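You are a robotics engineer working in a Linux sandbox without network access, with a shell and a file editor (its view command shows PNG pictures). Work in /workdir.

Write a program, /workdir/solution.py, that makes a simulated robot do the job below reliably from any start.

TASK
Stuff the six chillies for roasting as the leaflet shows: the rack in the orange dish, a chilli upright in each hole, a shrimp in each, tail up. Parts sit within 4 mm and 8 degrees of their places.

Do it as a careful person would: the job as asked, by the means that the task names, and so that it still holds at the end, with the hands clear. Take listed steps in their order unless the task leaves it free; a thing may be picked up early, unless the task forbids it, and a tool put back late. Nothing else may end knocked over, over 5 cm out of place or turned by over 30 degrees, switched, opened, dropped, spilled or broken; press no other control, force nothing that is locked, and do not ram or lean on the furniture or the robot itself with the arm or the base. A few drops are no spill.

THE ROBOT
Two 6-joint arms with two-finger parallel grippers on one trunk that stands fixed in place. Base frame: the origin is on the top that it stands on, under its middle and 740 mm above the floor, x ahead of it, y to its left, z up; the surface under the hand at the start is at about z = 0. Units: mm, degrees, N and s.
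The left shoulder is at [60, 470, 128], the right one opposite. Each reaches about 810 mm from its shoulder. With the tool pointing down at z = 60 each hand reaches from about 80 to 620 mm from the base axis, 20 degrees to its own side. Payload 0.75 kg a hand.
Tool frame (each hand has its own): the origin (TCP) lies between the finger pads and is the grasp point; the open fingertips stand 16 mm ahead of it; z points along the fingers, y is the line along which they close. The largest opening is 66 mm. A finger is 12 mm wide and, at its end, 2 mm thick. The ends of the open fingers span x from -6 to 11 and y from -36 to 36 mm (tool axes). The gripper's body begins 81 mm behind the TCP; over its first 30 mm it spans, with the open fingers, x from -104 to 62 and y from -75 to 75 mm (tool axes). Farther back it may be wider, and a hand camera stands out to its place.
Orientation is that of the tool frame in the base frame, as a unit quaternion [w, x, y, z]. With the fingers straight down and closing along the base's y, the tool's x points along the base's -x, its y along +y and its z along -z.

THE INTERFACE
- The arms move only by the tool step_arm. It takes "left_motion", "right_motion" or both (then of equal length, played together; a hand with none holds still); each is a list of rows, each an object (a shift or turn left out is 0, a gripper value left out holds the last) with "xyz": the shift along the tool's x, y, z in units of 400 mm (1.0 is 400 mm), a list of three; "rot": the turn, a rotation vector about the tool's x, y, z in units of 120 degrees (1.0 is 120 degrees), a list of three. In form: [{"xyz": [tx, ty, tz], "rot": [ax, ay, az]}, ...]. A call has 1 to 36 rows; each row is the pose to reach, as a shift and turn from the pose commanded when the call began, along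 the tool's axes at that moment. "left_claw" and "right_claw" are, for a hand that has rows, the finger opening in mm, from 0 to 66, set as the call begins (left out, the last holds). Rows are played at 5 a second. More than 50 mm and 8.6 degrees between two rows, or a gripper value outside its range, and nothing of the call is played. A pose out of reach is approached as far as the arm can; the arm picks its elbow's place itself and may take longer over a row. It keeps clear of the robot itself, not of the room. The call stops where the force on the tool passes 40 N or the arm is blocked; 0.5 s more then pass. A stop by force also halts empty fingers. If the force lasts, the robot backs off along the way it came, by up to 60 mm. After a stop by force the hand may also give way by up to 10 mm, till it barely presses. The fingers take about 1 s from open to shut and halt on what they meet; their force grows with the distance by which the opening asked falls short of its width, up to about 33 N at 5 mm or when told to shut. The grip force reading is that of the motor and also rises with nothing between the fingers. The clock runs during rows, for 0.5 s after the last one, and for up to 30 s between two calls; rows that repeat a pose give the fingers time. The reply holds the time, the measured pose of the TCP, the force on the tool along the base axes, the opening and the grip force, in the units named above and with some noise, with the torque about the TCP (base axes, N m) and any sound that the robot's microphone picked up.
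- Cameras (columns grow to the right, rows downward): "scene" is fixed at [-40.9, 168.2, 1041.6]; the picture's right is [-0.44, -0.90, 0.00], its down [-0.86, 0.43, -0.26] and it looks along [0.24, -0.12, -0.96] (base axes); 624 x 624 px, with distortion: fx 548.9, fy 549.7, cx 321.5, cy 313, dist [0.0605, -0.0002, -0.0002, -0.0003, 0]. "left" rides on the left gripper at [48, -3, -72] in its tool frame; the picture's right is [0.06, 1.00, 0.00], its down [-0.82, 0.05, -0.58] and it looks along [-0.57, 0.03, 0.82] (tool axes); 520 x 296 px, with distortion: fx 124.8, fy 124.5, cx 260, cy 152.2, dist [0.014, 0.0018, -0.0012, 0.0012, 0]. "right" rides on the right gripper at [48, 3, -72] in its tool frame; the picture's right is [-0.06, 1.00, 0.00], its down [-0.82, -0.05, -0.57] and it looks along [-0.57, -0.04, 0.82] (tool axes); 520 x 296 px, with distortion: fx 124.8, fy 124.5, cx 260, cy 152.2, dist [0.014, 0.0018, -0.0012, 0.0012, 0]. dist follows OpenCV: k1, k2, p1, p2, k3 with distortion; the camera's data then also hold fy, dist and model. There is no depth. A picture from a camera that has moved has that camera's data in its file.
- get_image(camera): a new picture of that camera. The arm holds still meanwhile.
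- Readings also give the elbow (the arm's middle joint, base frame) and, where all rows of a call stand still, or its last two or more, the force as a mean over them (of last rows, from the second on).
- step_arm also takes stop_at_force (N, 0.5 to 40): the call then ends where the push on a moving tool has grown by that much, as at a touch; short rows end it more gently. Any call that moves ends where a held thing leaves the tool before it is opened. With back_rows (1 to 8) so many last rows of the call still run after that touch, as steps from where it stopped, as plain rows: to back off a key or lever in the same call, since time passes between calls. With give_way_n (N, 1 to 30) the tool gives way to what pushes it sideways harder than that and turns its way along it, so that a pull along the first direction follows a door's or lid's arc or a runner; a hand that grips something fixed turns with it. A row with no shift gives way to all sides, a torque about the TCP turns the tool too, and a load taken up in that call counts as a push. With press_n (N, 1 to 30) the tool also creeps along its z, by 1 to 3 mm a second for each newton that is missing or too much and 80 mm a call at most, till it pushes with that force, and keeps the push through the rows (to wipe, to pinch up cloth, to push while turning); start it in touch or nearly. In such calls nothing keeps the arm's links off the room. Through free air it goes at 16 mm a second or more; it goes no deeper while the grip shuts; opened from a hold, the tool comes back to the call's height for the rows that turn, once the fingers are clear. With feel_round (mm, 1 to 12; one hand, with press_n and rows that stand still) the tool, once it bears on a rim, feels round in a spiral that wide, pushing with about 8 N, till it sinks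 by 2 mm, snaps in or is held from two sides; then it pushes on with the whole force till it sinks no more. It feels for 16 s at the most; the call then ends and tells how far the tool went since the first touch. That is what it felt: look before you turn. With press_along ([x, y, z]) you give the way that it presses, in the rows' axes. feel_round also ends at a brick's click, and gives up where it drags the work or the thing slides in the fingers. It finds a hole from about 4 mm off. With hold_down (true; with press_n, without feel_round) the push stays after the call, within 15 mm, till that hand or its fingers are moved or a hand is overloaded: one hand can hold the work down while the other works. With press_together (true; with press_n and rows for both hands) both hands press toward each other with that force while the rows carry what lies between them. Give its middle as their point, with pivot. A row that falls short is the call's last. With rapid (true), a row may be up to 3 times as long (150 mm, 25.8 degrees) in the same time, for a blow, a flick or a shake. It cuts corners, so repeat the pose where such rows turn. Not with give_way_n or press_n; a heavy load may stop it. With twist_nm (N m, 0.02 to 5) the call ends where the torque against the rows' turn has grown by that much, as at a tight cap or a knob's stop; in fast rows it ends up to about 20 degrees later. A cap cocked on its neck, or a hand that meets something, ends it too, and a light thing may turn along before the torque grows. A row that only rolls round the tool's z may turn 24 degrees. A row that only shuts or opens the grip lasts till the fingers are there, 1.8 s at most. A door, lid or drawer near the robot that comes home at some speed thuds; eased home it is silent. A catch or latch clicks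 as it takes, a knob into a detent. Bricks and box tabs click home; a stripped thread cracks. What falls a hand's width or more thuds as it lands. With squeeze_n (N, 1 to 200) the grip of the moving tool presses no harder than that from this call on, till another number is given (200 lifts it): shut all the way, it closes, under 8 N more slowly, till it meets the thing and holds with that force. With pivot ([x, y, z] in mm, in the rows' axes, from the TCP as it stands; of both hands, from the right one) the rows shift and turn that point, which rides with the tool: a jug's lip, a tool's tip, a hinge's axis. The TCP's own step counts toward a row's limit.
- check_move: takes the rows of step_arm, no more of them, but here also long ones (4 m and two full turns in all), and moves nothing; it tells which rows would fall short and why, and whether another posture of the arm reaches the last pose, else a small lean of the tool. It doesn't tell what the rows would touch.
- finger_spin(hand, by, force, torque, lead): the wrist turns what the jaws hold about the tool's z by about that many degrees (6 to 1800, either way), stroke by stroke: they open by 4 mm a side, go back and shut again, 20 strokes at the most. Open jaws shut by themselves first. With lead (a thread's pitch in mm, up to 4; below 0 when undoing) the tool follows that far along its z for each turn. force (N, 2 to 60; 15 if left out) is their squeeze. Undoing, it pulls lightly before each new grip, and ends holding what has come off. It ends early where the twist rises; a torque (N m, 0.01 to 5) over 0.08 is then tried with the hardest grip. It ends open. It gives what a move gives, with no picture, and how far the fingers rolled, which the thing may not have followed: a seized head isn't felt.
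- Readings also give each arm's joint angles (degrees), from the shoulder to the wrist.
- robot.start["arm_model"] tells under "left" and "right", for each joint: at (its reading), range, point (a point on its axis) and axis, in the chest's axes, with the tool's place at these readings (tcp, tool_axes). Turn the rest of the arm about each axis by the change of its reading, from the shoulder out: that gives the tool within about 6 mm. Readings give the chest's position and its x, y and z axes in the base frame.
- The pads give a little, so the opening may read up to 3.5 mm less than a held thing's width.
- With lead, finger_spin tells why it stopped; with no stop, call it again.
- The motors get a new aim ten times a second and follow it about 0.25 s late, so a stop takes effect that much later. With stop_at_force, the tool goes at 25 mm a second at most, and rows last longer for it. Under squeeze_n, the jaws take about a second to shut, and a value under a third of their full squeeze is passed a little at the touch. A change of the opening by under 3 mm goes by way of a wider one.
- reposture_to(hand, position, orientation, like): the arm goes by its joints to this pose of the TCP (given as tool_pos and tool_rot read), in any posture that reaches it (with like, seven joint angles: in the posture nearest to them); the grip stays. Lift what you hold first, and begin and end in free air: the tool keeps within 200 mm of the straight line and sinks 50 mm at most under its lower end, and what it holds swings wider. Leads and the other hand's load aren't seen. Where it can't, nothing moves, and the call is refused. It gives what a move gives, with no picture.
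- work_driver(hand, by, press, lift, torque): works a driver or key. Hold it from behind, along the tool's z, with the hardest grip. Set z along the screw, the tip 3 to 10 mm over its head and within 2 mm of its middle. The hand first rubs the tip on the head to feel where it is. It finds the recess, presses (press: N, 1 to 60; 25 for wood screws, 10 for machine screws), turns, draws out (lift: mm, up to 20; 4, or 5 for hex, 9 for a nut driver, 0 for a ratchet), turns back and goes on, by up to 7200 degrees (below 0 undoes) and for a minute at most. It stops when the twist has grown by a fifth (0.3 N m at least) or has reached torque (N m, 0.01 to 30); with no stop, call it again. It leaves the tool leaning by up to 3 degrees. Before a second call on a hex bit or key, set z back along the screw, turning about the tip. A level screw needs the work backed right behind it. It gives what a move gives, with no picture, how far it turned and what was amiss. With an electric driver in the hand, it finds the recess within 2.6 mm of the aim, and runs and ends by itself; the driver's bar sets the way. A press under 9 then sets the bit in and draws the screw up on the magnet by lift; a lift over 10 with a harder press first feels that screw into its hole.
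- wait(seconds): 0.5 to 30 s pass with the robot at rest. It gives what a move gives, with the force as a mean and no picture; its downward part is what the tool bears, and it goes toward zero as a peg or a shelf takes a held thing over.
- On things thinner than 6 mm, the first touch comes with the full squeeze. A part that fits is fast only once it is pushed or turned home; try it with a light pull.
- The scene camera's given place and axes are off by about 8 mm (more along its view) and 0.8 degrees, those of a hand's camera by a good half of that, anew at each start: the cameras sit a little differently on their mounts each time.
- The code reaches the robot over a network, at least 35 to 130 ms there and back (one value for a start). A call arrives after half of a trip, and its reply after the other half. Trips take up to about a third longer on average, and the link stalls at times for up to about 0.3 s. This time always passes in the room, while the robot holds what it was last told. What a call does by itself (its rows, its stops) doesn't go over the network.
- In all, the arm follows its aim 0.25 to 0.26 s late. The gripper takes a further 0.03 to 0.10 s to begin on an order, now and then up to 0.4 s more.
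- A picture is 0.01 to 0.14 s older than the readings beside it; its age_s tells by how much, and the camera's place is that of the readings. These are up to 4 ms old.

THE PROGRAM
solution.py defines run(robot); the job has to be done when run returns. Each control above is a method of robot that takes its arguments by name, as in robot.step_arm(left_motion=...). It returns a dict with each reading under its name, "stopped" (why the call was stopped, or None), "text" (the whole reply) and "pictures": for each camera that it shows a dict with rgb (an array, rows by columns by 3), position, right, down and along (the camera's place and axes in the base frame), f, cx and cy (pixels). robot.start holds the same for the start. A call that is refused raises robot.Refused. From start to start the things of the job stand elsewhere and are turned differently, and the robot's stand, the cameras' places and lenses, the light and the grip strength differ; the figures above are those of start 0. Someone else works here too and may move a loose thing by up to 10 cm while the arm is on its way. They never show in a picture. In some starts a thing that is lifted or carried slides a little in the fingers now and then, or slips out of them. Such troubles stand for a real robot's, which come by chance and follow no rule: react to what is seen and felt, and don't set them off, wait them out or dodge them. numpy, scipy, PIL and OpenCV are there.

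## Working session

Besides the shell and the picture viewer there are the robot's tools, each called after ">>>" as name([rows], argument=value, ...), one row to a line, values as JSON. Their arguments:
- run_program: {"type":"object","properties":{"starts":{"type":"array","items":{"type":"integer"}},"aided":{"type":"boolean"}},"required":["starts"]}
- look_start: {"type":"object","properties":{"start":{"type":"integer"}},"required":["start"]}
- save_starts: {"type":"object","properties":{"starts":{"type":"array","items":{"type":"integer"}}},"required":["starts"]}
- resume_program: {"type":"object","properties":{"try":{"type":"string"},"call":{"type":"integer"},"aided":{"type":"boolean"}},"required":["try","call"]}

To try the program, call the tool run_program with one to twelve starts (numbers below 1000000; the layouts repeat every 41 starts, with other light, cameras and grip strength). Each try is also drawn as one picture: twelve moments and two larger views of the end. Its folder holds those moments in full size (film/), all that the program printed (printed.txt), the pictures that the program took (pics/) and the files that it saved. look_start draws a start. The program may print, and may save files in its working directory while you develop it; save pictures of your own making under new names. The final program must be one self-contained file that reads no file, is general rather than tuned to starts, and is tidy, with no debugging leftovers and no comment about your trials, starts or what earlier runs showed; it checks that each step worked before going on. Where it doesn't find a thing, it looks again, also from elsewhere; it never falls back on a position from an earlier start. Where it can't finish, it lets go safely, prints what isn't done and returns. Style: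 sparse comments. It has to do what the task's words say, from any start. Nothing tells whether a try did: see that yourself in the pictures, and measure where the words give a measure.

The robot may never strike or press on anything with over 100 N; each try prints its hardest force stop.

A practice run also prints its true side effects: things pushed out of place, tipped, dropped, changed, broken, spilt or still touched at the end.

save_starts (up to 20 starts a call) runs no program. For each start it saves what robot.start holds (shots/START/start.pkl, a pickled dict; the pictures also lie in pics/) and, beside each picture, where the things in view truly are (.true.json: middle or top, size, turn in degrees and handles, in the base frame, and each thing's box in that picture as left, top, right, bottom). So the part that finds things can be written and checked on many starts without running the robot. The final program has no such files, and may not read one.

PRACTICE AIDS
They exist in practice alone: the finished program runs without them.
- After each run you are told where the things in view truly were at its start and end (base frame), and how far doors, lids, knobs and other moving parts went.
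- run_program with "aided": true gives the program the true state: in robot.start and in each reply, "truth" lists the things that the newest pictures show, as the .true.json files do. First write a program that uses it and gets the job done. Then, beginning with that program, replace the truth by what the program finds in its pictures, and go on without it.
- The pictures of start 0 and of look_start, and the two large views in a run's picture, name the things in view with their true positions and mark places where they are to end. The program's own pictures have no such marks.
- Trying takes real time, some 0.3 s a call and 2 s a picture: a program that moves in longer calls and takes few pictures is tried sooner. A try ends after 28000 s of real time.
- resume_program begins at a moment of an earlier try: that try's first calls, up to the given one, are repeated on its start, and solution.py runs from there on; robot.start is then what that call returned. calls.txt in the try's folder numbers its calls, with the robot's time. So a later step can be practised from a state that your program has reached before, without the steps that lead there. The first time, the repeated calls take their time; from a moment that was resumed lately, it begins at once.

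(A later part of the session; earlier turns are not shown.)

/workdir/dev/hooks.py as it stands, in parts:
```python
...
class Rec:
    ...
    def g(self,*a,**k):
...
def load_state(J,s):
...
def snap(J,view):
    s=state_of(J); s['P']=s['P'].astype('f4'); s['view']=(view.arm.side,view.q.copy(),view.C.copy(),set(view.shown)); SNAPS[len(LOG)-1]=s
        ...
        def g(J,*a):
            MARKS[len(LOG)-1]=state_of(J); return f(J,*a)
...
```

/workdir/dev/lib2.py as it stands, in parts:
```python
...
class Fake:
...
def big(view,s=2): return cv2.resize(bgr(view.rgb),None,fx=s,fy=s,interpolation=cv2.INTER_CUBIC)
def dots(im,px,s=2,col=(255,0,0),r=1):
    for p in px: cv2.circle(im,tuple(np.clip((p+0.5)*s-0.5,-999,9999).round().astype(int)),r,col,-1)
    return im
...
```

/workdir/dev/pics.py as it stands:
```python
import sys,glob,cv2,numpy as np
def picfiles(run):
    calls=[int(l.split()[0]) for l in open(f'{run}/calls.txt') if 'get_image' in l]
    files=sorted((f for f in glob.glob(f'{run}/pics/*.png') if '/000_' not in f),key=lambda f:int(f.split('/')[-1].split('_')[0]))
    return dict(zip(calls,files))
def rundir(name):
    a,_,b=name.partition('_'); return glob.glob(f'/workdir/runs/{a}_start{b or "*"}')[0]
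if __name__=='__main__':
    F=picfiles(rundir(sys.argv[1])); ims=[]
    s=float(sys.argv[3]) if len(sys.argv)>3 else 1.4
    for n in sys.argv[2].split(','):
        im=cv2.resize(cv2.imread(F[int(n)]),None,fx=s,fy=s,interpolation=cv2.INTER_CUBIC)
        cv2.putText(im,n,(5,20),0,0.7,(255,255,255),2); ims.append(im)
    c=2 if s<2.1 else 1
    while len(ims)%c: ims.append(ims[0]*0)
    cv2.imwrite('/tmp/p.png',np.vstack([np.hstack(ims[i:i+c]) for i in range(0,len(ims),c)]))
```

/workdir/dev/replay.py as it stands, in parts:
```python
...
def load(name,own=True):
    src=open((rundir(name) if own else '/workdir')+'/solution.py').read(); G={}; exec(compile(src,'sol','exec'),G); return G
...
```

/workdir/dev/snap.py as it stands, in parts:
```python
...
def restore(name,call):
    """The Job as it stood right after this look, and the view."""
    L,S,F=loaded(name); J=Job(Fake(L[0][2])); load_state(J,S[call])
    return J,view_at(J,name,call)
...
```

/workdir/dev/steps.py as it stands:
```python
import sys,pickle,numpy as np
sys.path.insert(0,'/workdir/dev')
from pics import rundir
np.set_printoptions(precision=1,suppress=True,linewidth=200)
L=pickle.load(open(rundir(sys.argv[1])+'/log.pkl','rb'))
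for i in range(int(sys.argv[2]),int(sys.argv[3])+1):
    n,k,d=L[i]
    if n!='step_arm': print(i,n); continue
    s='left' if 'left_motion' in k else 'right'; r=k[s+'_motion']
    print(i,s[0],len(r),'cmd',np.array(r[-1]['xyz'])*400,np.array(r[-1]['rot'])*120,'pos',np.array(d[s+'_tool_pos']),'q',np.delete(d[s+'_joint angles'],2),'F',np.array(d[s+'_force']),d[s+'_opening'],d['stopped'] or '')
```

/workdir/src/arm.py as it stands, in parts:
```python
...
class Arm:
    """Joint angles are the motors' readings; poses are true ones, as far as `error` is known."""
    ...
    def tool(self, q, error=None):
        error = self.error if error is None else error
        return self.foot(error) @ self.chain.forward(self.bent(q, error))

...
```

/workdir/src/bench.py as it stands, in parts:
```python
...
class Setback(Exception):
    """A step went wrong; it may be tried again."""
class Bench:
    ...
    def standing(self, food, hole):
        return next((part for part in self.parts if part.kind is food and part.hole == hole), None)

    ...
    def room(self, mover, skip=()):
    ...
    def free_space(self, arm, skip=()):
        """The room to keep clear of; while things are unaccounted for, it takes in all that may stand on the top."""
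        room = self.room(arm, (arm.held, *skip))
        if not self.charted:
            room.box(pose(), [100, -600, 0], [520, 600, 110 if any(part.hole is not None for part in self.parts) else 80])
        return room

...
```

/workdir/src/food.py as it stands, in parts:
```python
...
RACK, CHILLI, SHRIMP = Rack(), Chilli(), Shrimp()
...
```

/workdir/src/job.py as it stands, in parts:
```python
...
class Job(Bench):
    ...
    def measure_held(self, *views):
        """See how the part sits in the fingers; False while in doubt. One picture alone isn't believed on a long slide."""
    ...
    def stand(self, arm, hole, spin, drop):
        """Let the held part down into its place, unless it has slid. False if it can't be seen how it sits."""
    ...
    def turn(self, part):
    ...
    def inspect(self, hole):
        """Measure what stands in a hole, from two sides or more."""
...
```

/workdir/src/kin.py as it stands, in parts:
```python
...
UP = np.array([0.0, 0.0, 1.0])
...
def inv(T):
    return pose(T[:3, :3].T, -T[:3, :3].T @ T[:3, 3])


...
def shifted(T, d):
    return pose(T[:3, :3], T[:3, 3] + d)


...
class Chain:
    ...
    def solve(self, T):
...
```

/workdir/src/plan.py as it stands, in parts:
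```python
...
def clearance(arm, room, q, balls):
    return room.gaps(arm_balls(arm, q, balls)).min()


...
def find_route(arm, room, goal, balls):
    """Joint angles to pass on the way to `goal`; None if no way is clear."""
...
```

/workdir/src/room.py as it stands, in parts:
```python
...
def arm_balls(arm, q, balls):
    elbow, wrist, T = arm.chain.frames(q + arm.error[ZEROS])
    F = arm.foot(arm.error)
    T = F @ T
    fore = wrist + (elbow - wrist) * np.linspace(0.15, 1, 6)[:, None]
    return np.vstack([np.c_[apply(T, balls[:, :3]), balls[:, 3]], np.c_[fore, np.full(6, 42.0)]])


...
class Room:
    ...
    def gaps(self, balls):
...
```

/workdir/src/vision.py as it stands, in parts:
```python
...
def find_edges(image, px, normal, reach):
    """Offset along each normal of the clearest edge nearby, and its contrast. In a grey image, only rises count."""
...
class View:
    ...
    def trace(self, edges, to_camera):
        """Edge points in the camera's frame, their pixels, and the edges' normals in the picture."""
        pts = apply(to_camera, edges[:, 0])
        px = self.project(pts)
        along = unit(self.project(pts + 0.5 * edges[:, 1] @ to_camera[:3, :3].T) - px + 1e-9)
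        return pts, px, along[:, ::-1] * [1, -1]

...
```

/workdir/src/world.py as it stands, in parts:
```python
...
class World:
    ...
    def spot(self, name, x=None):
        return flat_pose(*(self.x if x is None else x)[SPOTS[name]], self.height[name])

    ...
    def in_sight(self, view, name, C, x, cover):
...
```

```bash
cd /workdir; ls runs | tail -9; sed -n '/lift_rack/,$p' runs/021_start3/trace.txt | head -32 | cut -c1-190
```

```text
020_start5
021_start17
021_start2
021_start3
021_start47
021_start49
021_start5
021_start51
021_start52
  47    99s  lift_rack
  47    99s   plan_rack Plan(0,left,None) 0.1s
  47    99s   close_on left <rack None [446.4  83.8   0. ]> @[-3.4  0.  46.1] _ _
  48   104s    travel right [ -1. -23. 115.   2.  89.  -3.] 0.2s
  49   108s    travel left [ 45.  42.  52.   0.  87. 138.] 0.2s
  50   108s    look left [444.   86.4  94.1] ra[ 4.6  1.5 -0.3]  0.1s
  51   110s    grip 48 -> 47.7
  53   112s    reach [446.6  86.9  66.1] miss [-0.  -0.5 -1.9] F [-3.3  3.1 -0.4] o 47.7
  55   115s    reach [446.6  86.9  46.1] miss [-0.1 -0.  -0.8] F [-3.   2.6 -0.8] o 47.7
  56   117s    grip 0 200 -> 28.5
  57   119s   reach [446.8  86.6  93.3] miss [ 0.2  0.1 -0.7] F [ 0.5  0.  -4.5] o 28.4
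  57   119s  lower_rack left
  58   119s   look left [447.1  86.7  92.6]  0.0s
  58   119s   held True [446.9  84.3  81.8] err [ 4.9  2.3 -0.2] tilt 1.0/0 yaw -89/-89.0 n74,q0.80,1mm,1d n74,q0.80,1mm,1d
  58   119s   peer left dish _
  59   121s    travel left [ 53.  22.  69. -17.  71. 133.] 0.2s
  60   121s    look left [423.7  77.9 197.9] di[5.  1.1 0.2]  0.0s
  61   123s    lose left
  61   123s    SETBACK in travel the rack left the fingers
  61   123s   SETBACK in lower_rack the rack left the fingers
  61   123s  SETBACK in seat_rack the rack left the fingers
  61   123s recover
  61   123s  withdraw left 35
  62   124s   STOPPED stopped in row 2 (left hand): the held thing left the tool; the commanded pose is now the measured one
  62   124s   SETBACK in withdraw the left arm was stopped: stopped in row 2 (left hand): the held thing left the tool; the commanded pose is now the measured one
  62   124s  SETBACK in recover the left arm was stopped: stopped in row 2 (left hand): the held thing left the tool; the commanded pose is now the measured one
  62   124s Traceback (most recent call last):
  File "solution.py", line 1968, in persist
    step(*details)
    ~~~~^^^^^^^^^^
  File "solution.py", line 2039, in g
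    try: r=f(self,*a,**k)
```

```bash
cd /workdir; sed -n '/lift_rack/,$p' runs/021_start47/trace.txt | head -48 | cut -c1-170; echo ======; sed -n '/lower_rack/,$p' runs/021_start52/trace.txt | head -22 | cut -c1-170
```

```text
  49   102s  lift_rack
  49   102s   plan_rack Plan(0,left,None) 0.2s
  49   102s   close_on left <rack None [434.   88.1   0. ]> @[-3.4  0.  46.1] _ _
  50   107s    travel right [ -1. -23. 115.   2.  88.   0.] 0.2s
  51   112s    travel left [ 46.  39.  58.  -1.  86. 147.] 0.2s
  52   112s    look left [431.5  89.4  94.4] ch di[ 6.  -1.4  0. ] ra[ 5.2 -2.  -0.2]  0.1s
  53   113s    grip 48 -> 47.9
  54   114s    reach [433.5  91.3  66.1] miss [-1.4 -0.4 -0.6] F [-0.2  0.1  0.8] o 47.9
  56   117s    reach [433.5  91.3  46.1] miss [-0.  -0.1 -0.7] F [-2.4  2.7  0.3] o 47.9
  57   119s    grip 0 200 -> 28.6
  58   121s   reach [434.3  90.5  95.2] miss [1.4 0.3 3.8] F [-0.2 -0.5 -0.7] o 29.1
  58   121s  lower_rack left
  59   121s   look left [435.7  90.7  99. ] di[ 6.  -1.4  0. ]  0.0s
  59   121s   held False [436.4  88.3  86.8] err [ 6.4  8.3 51.8] tilt 0.5/0 yaw -78/-71.0 n83,q0.28,7mm,9d n88,q0.31,7mm,18d
  59   121s   peer left dish _
  60   122s     STOPPED stopped in row 1 (left hand): the held thing left the tool; the commanded pose is now the measured one
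  60   122s     lose left
  60   122s     SETBACK in travel the rack left the fingers
  60   122s    SETBACK in peer the rack left the fingers
  60   122s   SETBACK in lower_rack the rack left the fingers
  60   122s  SETBACK in seat_rack the rack left the fingers
  60   122s recover
  60   122s  withdraw left 35
  61   124s seat_rack
  61   124s  confirm left rack dish
  61   124s   locate rack
  62   126s    grip 66 -> 66.1
  63   130s    travel left [41. 29. 49.  0. 94. 41.] 0.1s
  64   130s    look left [457.5 118.5 226. ]  0.0s
  64   130s    admit rack [434.6  77.5 -70.8] 0.5s
  64   130s  lift_rack
  64   130s   plan_rack Plan(0,left,None) 0.1s
  64   130s   close_on left <rack None [434.6  77.5   0. ]> @[ 3.4 -0.  46.1] _ _
  65   134s    travel left [ 47.  42.  51.  -1.  89. -25.] 0.1s
  66   134s    look left [433.   74.9  87.6] ra[ 6.  -2.   0.1] sh[ 4.4 -1.2 -0.4]  0.0s
  67   135s    grip 48 -> 48.0
  70   139s    reach [436.1  74.8  66.1] miss [1.2 0.2 1.8] F [ 3.9 -4.4 -0.9] o 48.0
  74   143s    reach [436.1  74.8  46.1] miss [-0.2  0.7 -1.8] F [0.  1.3 0.4] o 48.0
  75   145s    grip 0 200 -> 28.4
  76   147s   reach [435.8  76.7  92.2] miss [0.2 0.7 0.6] F [ 1.8 -1.3 -5.3] o 28.0
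  76   147s  lower_rack left
  77   147s   look left [436.   77.3  92.8]  0.0s
  77   147s   held True [434.9  79.7  83.2] err [ 5.9 -0.3 -0.8] tilt 0.3/0 yaw -71/-71.0 n75,q0.92,1mm,0d n75,q0.91,1mm,0d
  77   147s   peer left dish _
  78   149s    travel left [ 49.  39.  46.  -1.  98. -42.] 0.1s
  79   149s    look left [412.   70.  150.5]  0.0s
  80   151s    travel left [ 43.  25.  71.  -1.  88. -49.] 0.2s
  81   151s    look left [413.5 149.  148.8] di[ 5.9 -1.3  0. ]  0.0s
======
  62   127s  lower_rack right
  63   127s   look right [411.4  -6.4  87.5]  0.0s
  63   127s   held True [410.8  -8.4  75.2] err [-0.2  2.6  0.2] tilt 0.8/1 yaw 81/-100.0 n75,q0.91,2mm,1d n75,q0.88,2mm,1d
  63   127s   peer right dish _
  64   129s    travel right [ 51.  39.  48.   6.  91. -29.] 0.1s
  65   129s    look right [382.9 -26.3 142.3]  0.0s
  66   130s    travel right [ 51.  42.  32.   6. 103. -28.] 0.1s
  67   130s    look right [386.  -27.7 192.1]  0.1s
  67   130s   locate dish
  68   134s    travel right [61. 20. 63.  3. 87. 68.] 0.2s
  69   134s    look right [285.4 -25.4 226.7] ch[-3.1  2.2  0.3] sh  0.0s
  70   137s    travel right [ 62.  31.  45.   2. 105. 119.] 0.1s
  71   137s    look right [281.7 -25.1 227.4]  0.0s
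  72   142s    travel right [66. 28. 49.  2. 93. 23.] 0.1s
  73   142s    look right [265.4  17.6 231.9]  0.0s
  74   145s    travel right [ 34.  -8.  86.   1. 103.  40.] 0.2s
  75   145s    look right [ 317.9 -291.   297.8]  0.0s
  76   148s    travel right [56. 10. 75.  8. 86. 62.] 0.2s
  77   148s    look right [284.5 -80.5 242.8] ch[-3.2  2.2  0.3] sh[2.  1.1 0.6]  0.0s
  78   150s    travel right [ 60.  36.  40. -16.  95.  64.] 0.1s
  79   150s    look right [379.4 -19.9 225. ]  0.0s
  80   155s    travel right [ 36. -16. 107.  14.  81. 131.] 0.2s
```

```bash
cd /workdir; python3 dev/steps.py 021_3 56 62 | cut -c1-210; python3 dev/steps.py 021_47 57 61 | cut -c1-210; sed -n '/ 81   151s/,$p' runs/021_start47/trace.txt | head -34 | cut -c1-170; python3 - <<'E'
import pickle
for r,c in (('021_start3',(61,62)),('021_start47',(58,60))):
    L=pickle.load(open(f'/workdir/runs/{r}/log.pkl','rb'))
    for i in c: print(i,[l for l in L[i][2]['text'].split('\n') if not l.startswith(('right_','left_tool','left_joint','left_elbow','chest','left_mom'))])
E
```

```text
56 l 7 cmd [0. 0. 0.] [0. 0. 0.] pos [442.6  88.2  44.5] q [ 44.8  43.5  58.1   0.4  79.2 137.7] F [-1.9  2.   0.9] 28.5 
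57 l 5 cmd [  0.3  -0.6 -68.3] [ 1.4  1.6 -0. ] pos [442.8  88.   91.7] q [ 44.8  41.8  52.2   0.4  86.9 137.7] F [ 0.5  0.  -4.5] 28.4 
58 get_image
59 l 6 cmd [  6.4  23.8 -98.3] [24.6  2.6 15.7] pos [419.6  79.8 195.1] q [ 53.2  21.8  69.6 -16.7  70.7 133.7] F [ 3.  -4.  -1.5] 28.4 
60 get_image
61 l 7 cmd [ 35.7 173.8  32.6] [-26.1  -0.7  -0.2] pos [276.1  77.8  98.8] q [ 61.3  21.2  85.7  -0.4  73.9 138.9] F [ 1.6 -3.3 -0.4] 2.6 
62 l 6 cmd [  1.6  -2.1 -68.6] [0.5 0.7 0.3] pos [275.6  77.1 102.8] q [ 61.3  20.9  85.5  -0.2  74.2 138.9] F [ 0.5 -0.9  1.1] 0.2 stopped in row 2 (left hand): the held thing left the tool; the commanded pose
57 l 7 cmd [0. 0. 0.] [0. 0. 0.] pos [430.4  96.9  46.7] q [ 45.4  41.1  62.2  -0.6  79.1 146.9] F [-2.2  2.4  2.3] 28.6 
58 l 5 cmd [ -1.1  -0.4 -68.5] [ 1.2  1.9 -0.3] pos [431.6  97.3  98.5] q [ 45.4  38.7  56.4  -0.8  86.8 147.3] F [-0.2 -0.5 -0.7] 29.1 
59 get_image
60 l 5 cmd [-54.3 -57.1 -87.4] [-1.5 -1.4 13. ] pos [433.4  98.1  99.2] q [ 45.2  38.7  56.3  -0.8  86.7 147.1] F [ 2.  -2.6  0.5] 0.0 stopped in row 1 (left hand): the held thing left the tool; the commanded p
61 l 6 cmd [ -1.8   0.6 -55.7] [-0.6 -0.8 -0.1] pos [431.3  98.4 159.2] q [ 45.3  39.4  43.6  -0.8  99.5 147.1] F [-3.7  4.  -1.2] 0.0 
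  81   151s    look left [413.5 149.  148.8] di[ 5.9 -1.3  0. ]  0.0s
  82   153s   travel left [ 60.  16.  95.  -1.  72. -32.] 0.2s
  83   153s   look left [270.9 110.2  97.7]  0.0s
  83   153s   held True [270.6 112.8  87.9] err [ 5.6 -0.2  0.9] tilt 0.2/1 yaw -91/-91.0 n74,q0.91,0mm,1d n75,q0.88,0mm,0d
  87   157s   reach [272.2 112.1  80.8] miss [-1.1 -0.2 -0.2] F [ 0.4  0.9 -2.1] o 28.1
  88   159s   reach [272.2 112.1  55.8] miss [-0.9 -1.4  0.4] F [-0.4 -0.4 -2. ] o 28.1
  89   159s   look left [271.3 110.8  56.2]  0.0s
  89   159s   held True [271.  113.1  46.3] err [ 6.  -0.9  0.3] tilt 0.3/1 yaw -91/-91.0 n75,q0.85,0mm,0d n75,q0.87,0mm,0d
  91   161s   reach [272.3 112.5  56. ] miss [-0.1 -0.5  1. ] F [ 0.3 -0.3 -5.2] o 28.1
  92   162s   reach [272.3 112.5  47. ] miss [-1.3 -2.2  2.7] F [-2.5  2.3  7.3] o 28.1
  93   163s   reach [270.9 110.3  49.7] miss [-0. -0.  0.] F [-2.6  2.3  9.1] o 28.1
  94   166s   grip 42 -> 42.0
  94   166s   withdraw left 30
  96   169s   grip 66 -> 66.1
  96   169s   peer left dish _ 4
  97   173s    travel left [ 74. -11. 117. -21.  60.  52.] 0.2s
  98   173s    look left [213.1 146.9 173.5] ra[ 5.3 -0.7 -0.2] sh[ 4.4 -1.2 -0.4] DOUBT dish 0.2s
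  99   178s    travel left [ 53.  -1. 101.   6.  74. 141.] 0.2s
 100   178s    look left [271.7 156.4 178.1] ch[ 6.2 -3.3 -0.7] ra[ 5.3 -1.2 -0.3] DOUBT dish 0.1s
 101   179s    travel left [ 53.  -1. 101.   6.  74. 141.] 0.1s
 102   179s    look left [272.2 156.9 179.9] ch[ 6.3 -3.3 -0.7] ra[ 5.3 -1.3 -0.3] DOUBT dish 0.1s
 103   182s    travel left [ 79.  17.  82. -24.  92. 111.] 0.1s
 104   182s    look left [214.9  79.1 171.6] ra[ 5.4 -1.3 -0.3] sh[ 4.4 -1.3 -0.4] DOUBT dish 0.1s
 104   182s   locate dish rack
 105   185s    travel left [53. 17. 67. -0. 98. 53.] 0.1s
 106   185s    look left [329.7 114.2 225.3] sh[ 4.4 -1.4 -0.4] DOUBT dish 0.0s
 106   185s    admit rack [270.2 111.6 -91.3] 0.4s
 107   188s    travel left [ 58.  23.  58.  -0. 101.   8.] 0.1s
 108   188s    look left [306.6  71.7 230. ] ra[ 5.6 -1.2 -0.2] sh[ 4.4 -1.4 -0.4] DOUBT dish 0.0s
 109   192s    travel left [ 52.   8.  81.  -0.  94. 101.] 0.1s
 110   192s    look left [308.4 157.6 227.6] ch[ 6.5 -3.3 -0.7] ra[ 5.6 -1.4 -0.2] DOUBT dish 0.0s
 111   195s    travel left [ 36.  -8.  86.  -1. 105.  35.] 0.1s
 112   195s    look left [315.7 290.1 299.5] ch[ 6.6 -3.2 -0.7] ra[ 5.9 -1.3 -0.3] sh[ 4.4 -1.5 -0.4] DOUBT dish 0.1s
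 113   198s    travel left [57. 11. 74.  6. 87. 56.] 0.1s
61 ['t: 123.0', 'left_force: [1.6, -3.3, -0.4]', 'left_mean force: [1.42, -3.1, -0.99]', 'left_opening: 2.6', 'left_finger_force: 0.1', "left joints allow a turn about the tool's z of: [310.0, -30.0]"]
62 ['t: 123.8', 'left_force: [0.5, -0.9, 1.1]', 'left_opening: 0.2', 'left_finger_force: 17.0', "left joints allow a turn about the tool's z of: [310.0, -30.0]", 'stopped in row 2 (left hand): the held thing left the tool; the commanded pose is now the measured one']
58 ['t: 120.9', 'left_force: [-0.2, -0.5, -0.7]', 'left_opening: 29.1', 'left_finger_force: 0.1', "left joints allow a turn about the tool's z of: [320.0, -20.0]"]
60 ['t: 122.1', 'left_force: [2.0, -2.6, 0.5]', 'left_opening: 0.0', 'left_finger_force: 23.8', "left joints allow a turn about the tool's z of: [320.0, -20.0]", 'stopped in row 1 (left hand): the held thing left the tool; the commanded pose is now the measured one']
```

```bash
cd /workdir; python3 dev/pics.py 021_52 65,67,69,71 1.4; cp /tmp/p.png /tmp/p1.png; python3 dev/pics.py 021_47 59 1.4; python3 - <<'E'
import cv2,numpy as np
a=cv2.imread('/tmp/p1.png'); b=cv2.imread('/tmp/p.png'); cv2.imwrite('/tmp/p.png',np.vstack([a,b]))
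E
```

```text
(no output)
```

View /tmp/p.png

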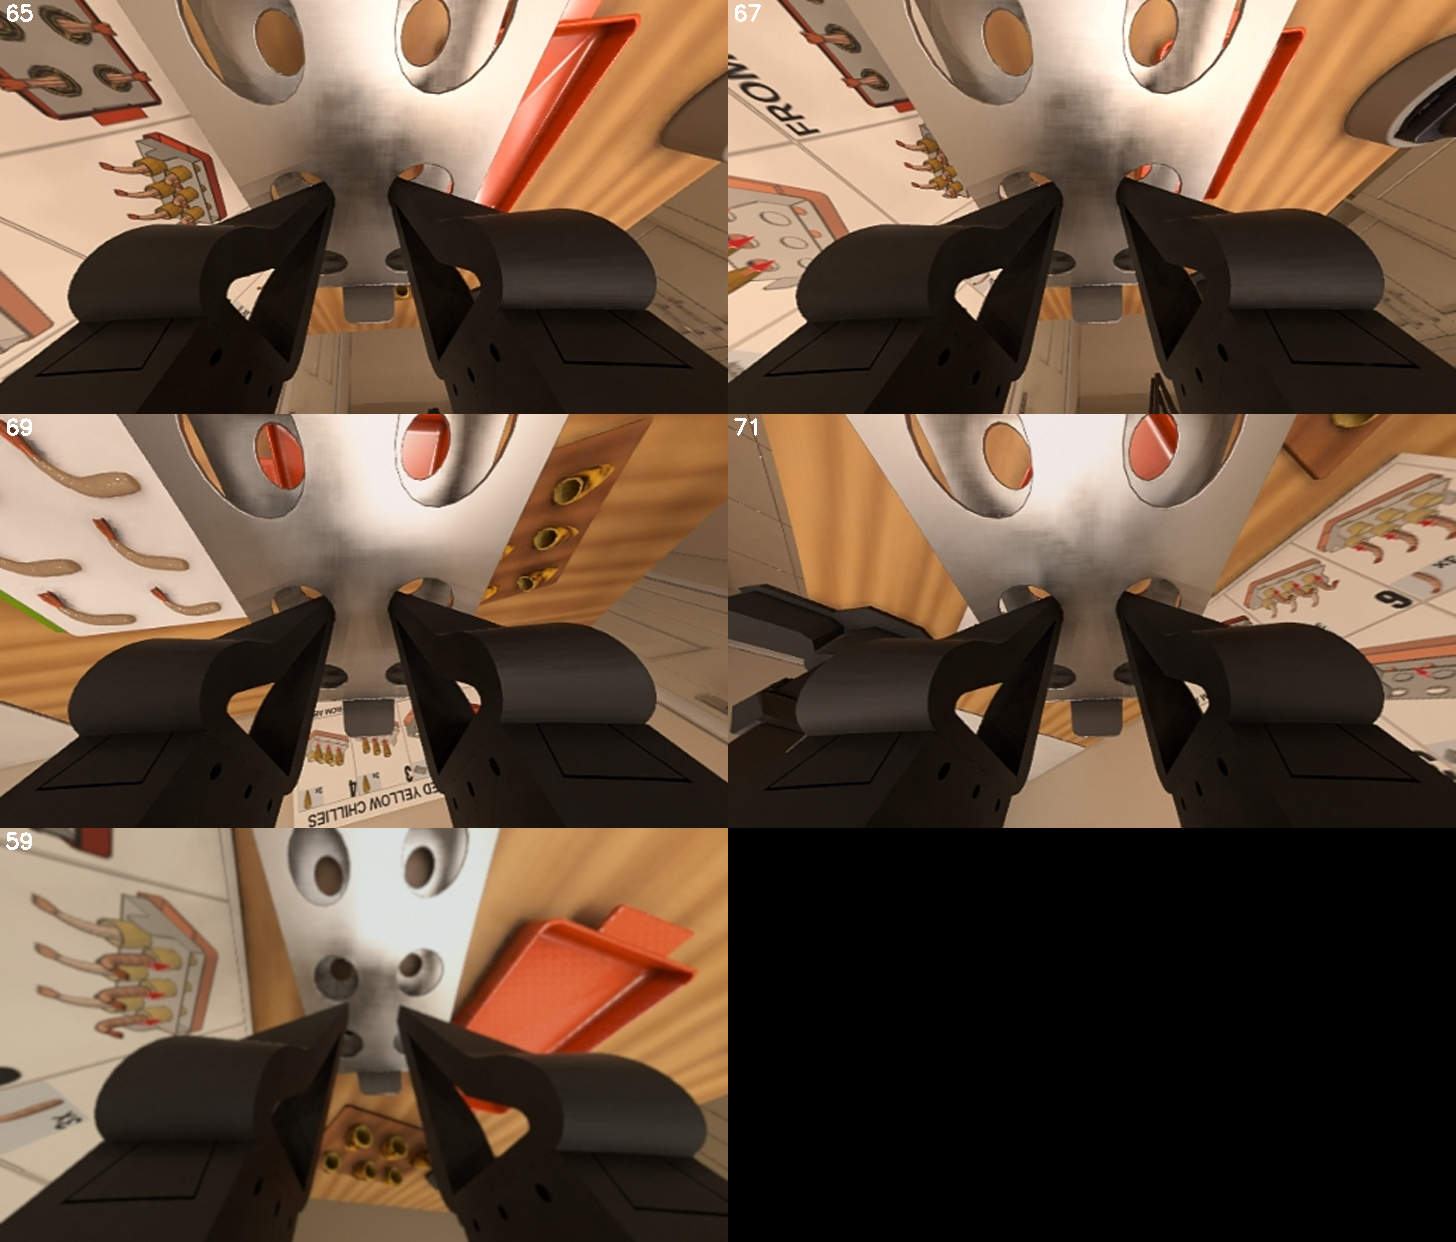

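```bash
cd /workdir; export OMP_NUM_THREADS=1; cat > /tmp/a.py <<'E'
exec(open('/workdir/dev/snap.py').read())
ims=[]
for name,call in (('021_47',98),('021_47',100),('021_47',104),('021_52',65)):
    J,v=restore(name,call); W=J.world
    e=W.in_sight(v,'dish',v.C,W.x,lambda n:J.room(v.arm,[n]))
    pts,px,n=v.trace(e,inv(v.C)@W.spot('dish')); off,c=find_edges(v.redness,px,n,2); met=(c>.07)&(abs(off)<.8)
    print(name,call,len(e),met.sum(),np.round(off[~met],1)[:30])
    im=big(v,3); dots(im,px[met],3,(0,255,0),2); dots(im,px[~met],3,(255,0,0),2)
    ims.append(im[0:560,380:1180] if name!='021_52' else im[0:560,760:1560])
cv2.imwrite('/tmp/p.png',np.vstack([np.hstack(ims[:2]),np.hstack(ims[2:])]))
E
python3 /tmp/a.py
```

```text
021_47 98 43 14 [-0.7  0.2 -1.1 -1.6  0.   0.7  0.3  0.4  0.1 -0.5  1.3  0.5  0.6  0.1  0.5  0.6  1.3  1.3  0.9  0.9  1.   1.4  1.4  1.6  1.9  1.6  1.7  1.9 -1.8]
021_47 100 70 28 [ 0.9 -2.2 -1.4 -1.6 -2.  -2.1 -2.  -1.1 -1.  -1.4 -1.2 -1.4 -1.5 -1.4 -1.5 -1.4 -1.2 -1.7 -1.6 -1.6 -1.7 -1.8 -1.5 -1.2 -1.6 -1.6 -1.5 -1.5 -1.5 -1.4]
021_47 104 43 18 [-0.2 -0.2 -1.3 -0.6  1.2  1.4  1.6  1.8  1.5  1.6  1.5  1.5  1.3  1.2  1.4  1.2  1.2  1.2  1.1  0.9  0.5  1.3  0.9  1.3 -1.8]
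021_52 65 30 30 []
```

View /tmp/p.png

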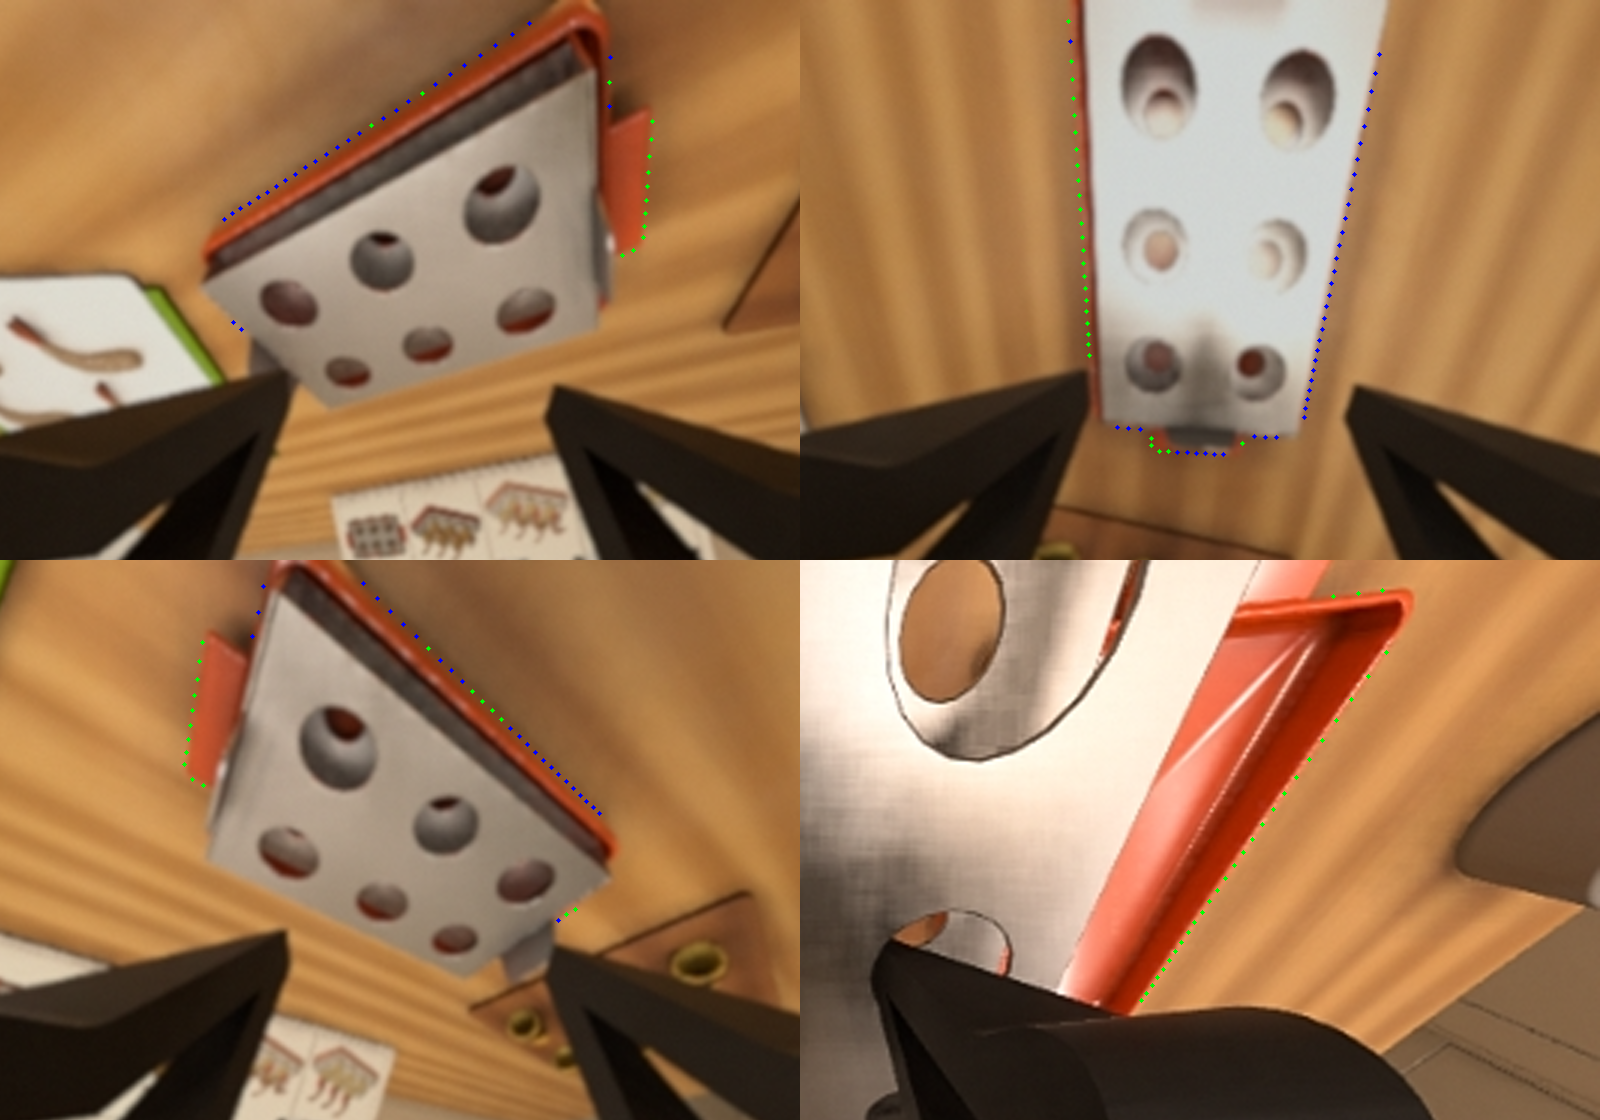

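```bash
cd /workdir; for s in 2 5 17 49 51; do echo "== $s"; n=$(grep -n -m1 "no clear way" runs/021_start$s/trace.txt | cut -d: -f1); sed -n "$((n-7)),$((n))p" runs/021_start$s/trace.txt | cut -c1-175; done
```

```text
== 2
 583  1085s    reach [224.   85.7  99.4] miss [-0.8  1.  -0.2] F [ 0.  -1.8  1. ] o 16.3
 583  1085s    release right 3 140
 584  1086s     grip 28 -> 28.0
 584  1086s     withdraw right
 585  1088s   inspect 3
 585  1088s    confirm right rack
 586  1090s    grip 66 -> 66.0
 586  1090s     SETBACK in travel the right arm has no clear way
== 5
 751  1453s  stands chilli [170.   80.3  40.1] err [ 3.  -0.7  0.1] tilt 8.2/7 yaw 159/-50.0 posture [6.  5.7 0.2] [ 0.9 -0.8  0. ]
 751  1453s  stands shrimp [149.2  92.2  64.3] err [2.2 0.2 0.3] tilt 13.0/18 yaw 156/156.0 posture [ 4.9 12.  -3. ] [ 5.9 -3.2 -5.2]
 751  1453s  crooked shrimp True [ 4.9 12.  -3. ] [ 5.9 -3.2 -5.2]
 751  1453s  turn <shrimp 5 [149.2  92.2  64.3]>
 751  1453s   regrip <shrimp 5 [149.2  92.2  64.3]> _
 751  1453s    plan_regrip Plan(-7,left,<shrimp 5 [149.2  92.2  64.3]>) 1.0s
 751  1453s    close_on left <shrimp 5 [149.2  92.2  64.3]> @[10.6 -0.  59.2] _ _
 751  1453s      SETBACK in travel the left arm has no clear way
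== 17
 232   428s   reach [333.  275.6  76.3] miss [-0.1 -0.1 -0.1] F [ 0.3 -0.4 -1.9] o 33.6
 233   428s   look left [333.1 275.7  76.6] ch[-1.4  1.6  0.1]  0.0s
 233   428s   held True [330.2 308.3  73.1] err [-1.8  3.3  4.1] tilt 82.8/81 yaw -84/-150.0 n44,q0.77,5mm,4d n45,q0.87,5mm,2d
 233   428s  deliver left 5
 233   428s   confirm left rack
 233   428s   best_stop Stop(score=0.0, hole=5, spin=140, drop=3)
 233   428s   stand left 5 140 3
 233   428s     SETBACK in travel the left arm has no clear way
== 49
 233   442s   reach [123.9 202.6  78.4] miss [ 0.1 -0.7 -0.1] F [ 0.3  0.3 -3. ] o 33.8
 234   442s   look left [124.  201.9  78.3] ch[7.9 0.5 0.2]  0.0s
 234   442s   held False [140.9 226.8  68.8] err [ 7.9  1.8 -0.2] tilt 80.8/81 yaw -124/171.0 n48,q0.71,1mm,1d n45,q0.80,9mm,8d
 234   442s  deliver left 3
 234   442s   confirm left rack
 234   442s   best_stop Stop(score=np.float64(-4.514700314297029), hole=3, spin=70, drop=3)
 234   442s   stand left 3 70 3
 234   442s     SETBACK in travel the left arm has no clear way
== 51
 777  1442s   reach [ 133.5 -122.9   97.9] miss [-0.2 -0.1 -0.9] F [-0.4 -0.3  0.5] o 13.6
 777  1442s   release right 5
 778  1444s    grip 30 -> 30.7
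 778  1444s    withdraw right
 779  1446s   inspect 5
 779  1446s    confirm right rack
 780  1447s    grip 66 -> 65.5
 780  1447s     SETBACK in travel the right arm has no clear way
```

```bash
cd /workdir; export OMP_NUM_THREADS=1; cat > /tmp/a.py <<'E'
exec(open('/workdir/dev/snap.py').read())
def marked(name,call):
    d=rundir(name); L=pickle.load(open(d+'/log.pkl','rb')); M=pickle.load(open(d+'/marks.pkl','rb')); J=Job(Fake(L[0][2])); load_state(J,M[call]); return J
def report(J,arm,q):
    room,balls=J.free_space(arm),J.balls(arm)
    for nm,qq in (('start',arm.q),('goal',q)):
        B=arm_balls(arm,qq,balls); g=room.gaps(B); k=g.argmin(); print(' ',nm,qq.round(),arm.tool(qq)[:3,3].round(),'gap',g.min().round(1),'ball',k,len(g),B[k].round())
    for by in (30,70):
        h=arm.solve(shifted(arm.T,by*UP),2.0); print('  lift',by,None if h is None else (h.round(),[clearance(arm,room,arm.q+(h-arm.q)*s,balls).round(1) for s in (0,.25,.5,.75,1)]))
def tr(self,arm,q):
    print(arm.side,'q',q if q is None else '');
    if q is not None: report(self,arm,q); print('  route',find_route(arm,self.free_space(arm),q,self.balls(arm)) is not None)
    raise Setback('x')
Job.travel=tr; Arm.grip=lambda s,o,*a,**k:setattr(s,'opening',o)
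for name,call,f in (('021_2',585,lambda J:J.inspect(3)),('021_5',751,lambda J:J.turn(J.standing(SHRIMP,5))),('021_51',779,lambda J:J.inspect(5))):
    print(name); J=marked(name,call)
    try: f(J)
    except Setback: pass
for name,call,a in (('021_17',233,(5,140,3)),('021_49',234,(3,70,3))):
    print(name); J,v=restore(name,call); J.measure_held(v)
    try: J.stand(v.arm,*a)
    except Setback: pass
E
python3 /tmp/a.py
```

```text
021_2
right q 
  start [ 83.  15. 110. -99.  29. 134.] [204.  60. 143.] gap 9.6 ball 166 173 [ 95. -87. 222.  42.]
  goal [ 80.  37.  55. -18.  74.  63.] [220.  92. 145.] gap 25.8 ball 168 173 [123. -42. 324.  42.]
  lift 30 (array([ 83.,  12., 108., -90.,  28., 124.]), [np.float64(9.6), np.float64(9.4), np.float64(9.4), np.float64(9.4), np.float64(9.5)])
  lift 70 (array([ 83.,   9., 105., -77.,  28., 109.]), [np.float64(9.6), np.float64(8.8), np.float64(8.6), np.float64(8.7), np.float64(9.3)])
  route False
021_5
left q 
  start [74. 18. 83.  2. 83. -2.] [178.  53. 140.] gap 33.2 ball 12 173 [211.  63. 123.   0.]
  goal [  84.   -2.  112.  -19.   56. -112.] [152.  94. 140.] gap 9.7 ball 23 173 [ 64.  60. 206.   0.]
  lift 30 (array([74., 17., 78.,  2., 88., -2.]), [np.float64(33.2), np.float64(39.3), np.float64(44.9), np.float64(44.9), np.float64(44.9)])
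  lift 70 (array([74., 16., 71.,  2., 96., -2.]), [np.float64(33.2), np.float64(45.2), np.float64(45.4), np.float64(45.2), np.float64(44.9)])
  route False
021_51
right q 
  start [ 82.   4.  98.  -6.  85. -84.] [ 130. -117.  163.] gap 12.9 ball 154 173 [ 31. -83. 257.  15.]
  goal [ 90.  -8. 120. -28.  60.  82.] [ 141. -133.  145.] gap 31.5 ball 48 173 [ 126. -105.  124.    0.]
  lift 30 (array([ 82.,   3.,  93.,  -6.,  90., -84.]), [np.float64(12.9), np.float64(12.6), np.float64(12.5), np.float64(12.5), np.float64(12.7)])
  lift 70 (array([ 82.,   3.,  86.,  -6.,  98., -85.]), [np.float64(12.9), np.float64(11.4), np.float64(10.8), np.float64(11.2), np.float64(12.5)])
  route False
021_17
left q 
  start [ 47.  23.  97. -20.  94. -32.] [333. 276.  77.] gap 47.6 ball 13 187 [355. 281.  69.   0.]
  goal [ 83.   9. 108. -41.  42.  76.] [193.  17. 127.] gap 15.5 ball 166 187 [ 94.  97. 283.  42.]
  lift 30 (array([ 47.,  21.,  95., -20.,  98., -33.]), [np.float64(47.6), np.float64(52.8), np.float64(58.1), np.float64(63.5), np.float64(69.5)])
  lift 70 (array([ 47.,  18.,  92., -21., 104., -36.]), [np.float64(47.6), np.float64(59.2), np.float64(72.5), np.float64(87.7), np.float64(104.0)])
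  route False
021_49
left q 
  start [ 89.   9. 115. -17.  85. -30.] [124. 202.  78.] gap 16.2 ball 155 187 [ 56.  86. 124.  15.]
  goal [ 56.  18. 102.  64.  41. -88.] [255. -21. 125.] gap 12.9 ball 167 187 [250. -26.  63.   4.]
  lift 30 (array([ 89.,   6., 113., -17.,  90., -32.]), [np.float64(16.2), np.float64(15.9), np.float64(15.8), np.float64(15.9), np.float64(16.2)])
  lift 70 (array([ 89.,   3., 108., -17.,  97., -34.]), [np.float64(16.2), np.float64(14.8), np.float64(14.4), np.float64(14.8), np.float64(16.2)])
  route False
```

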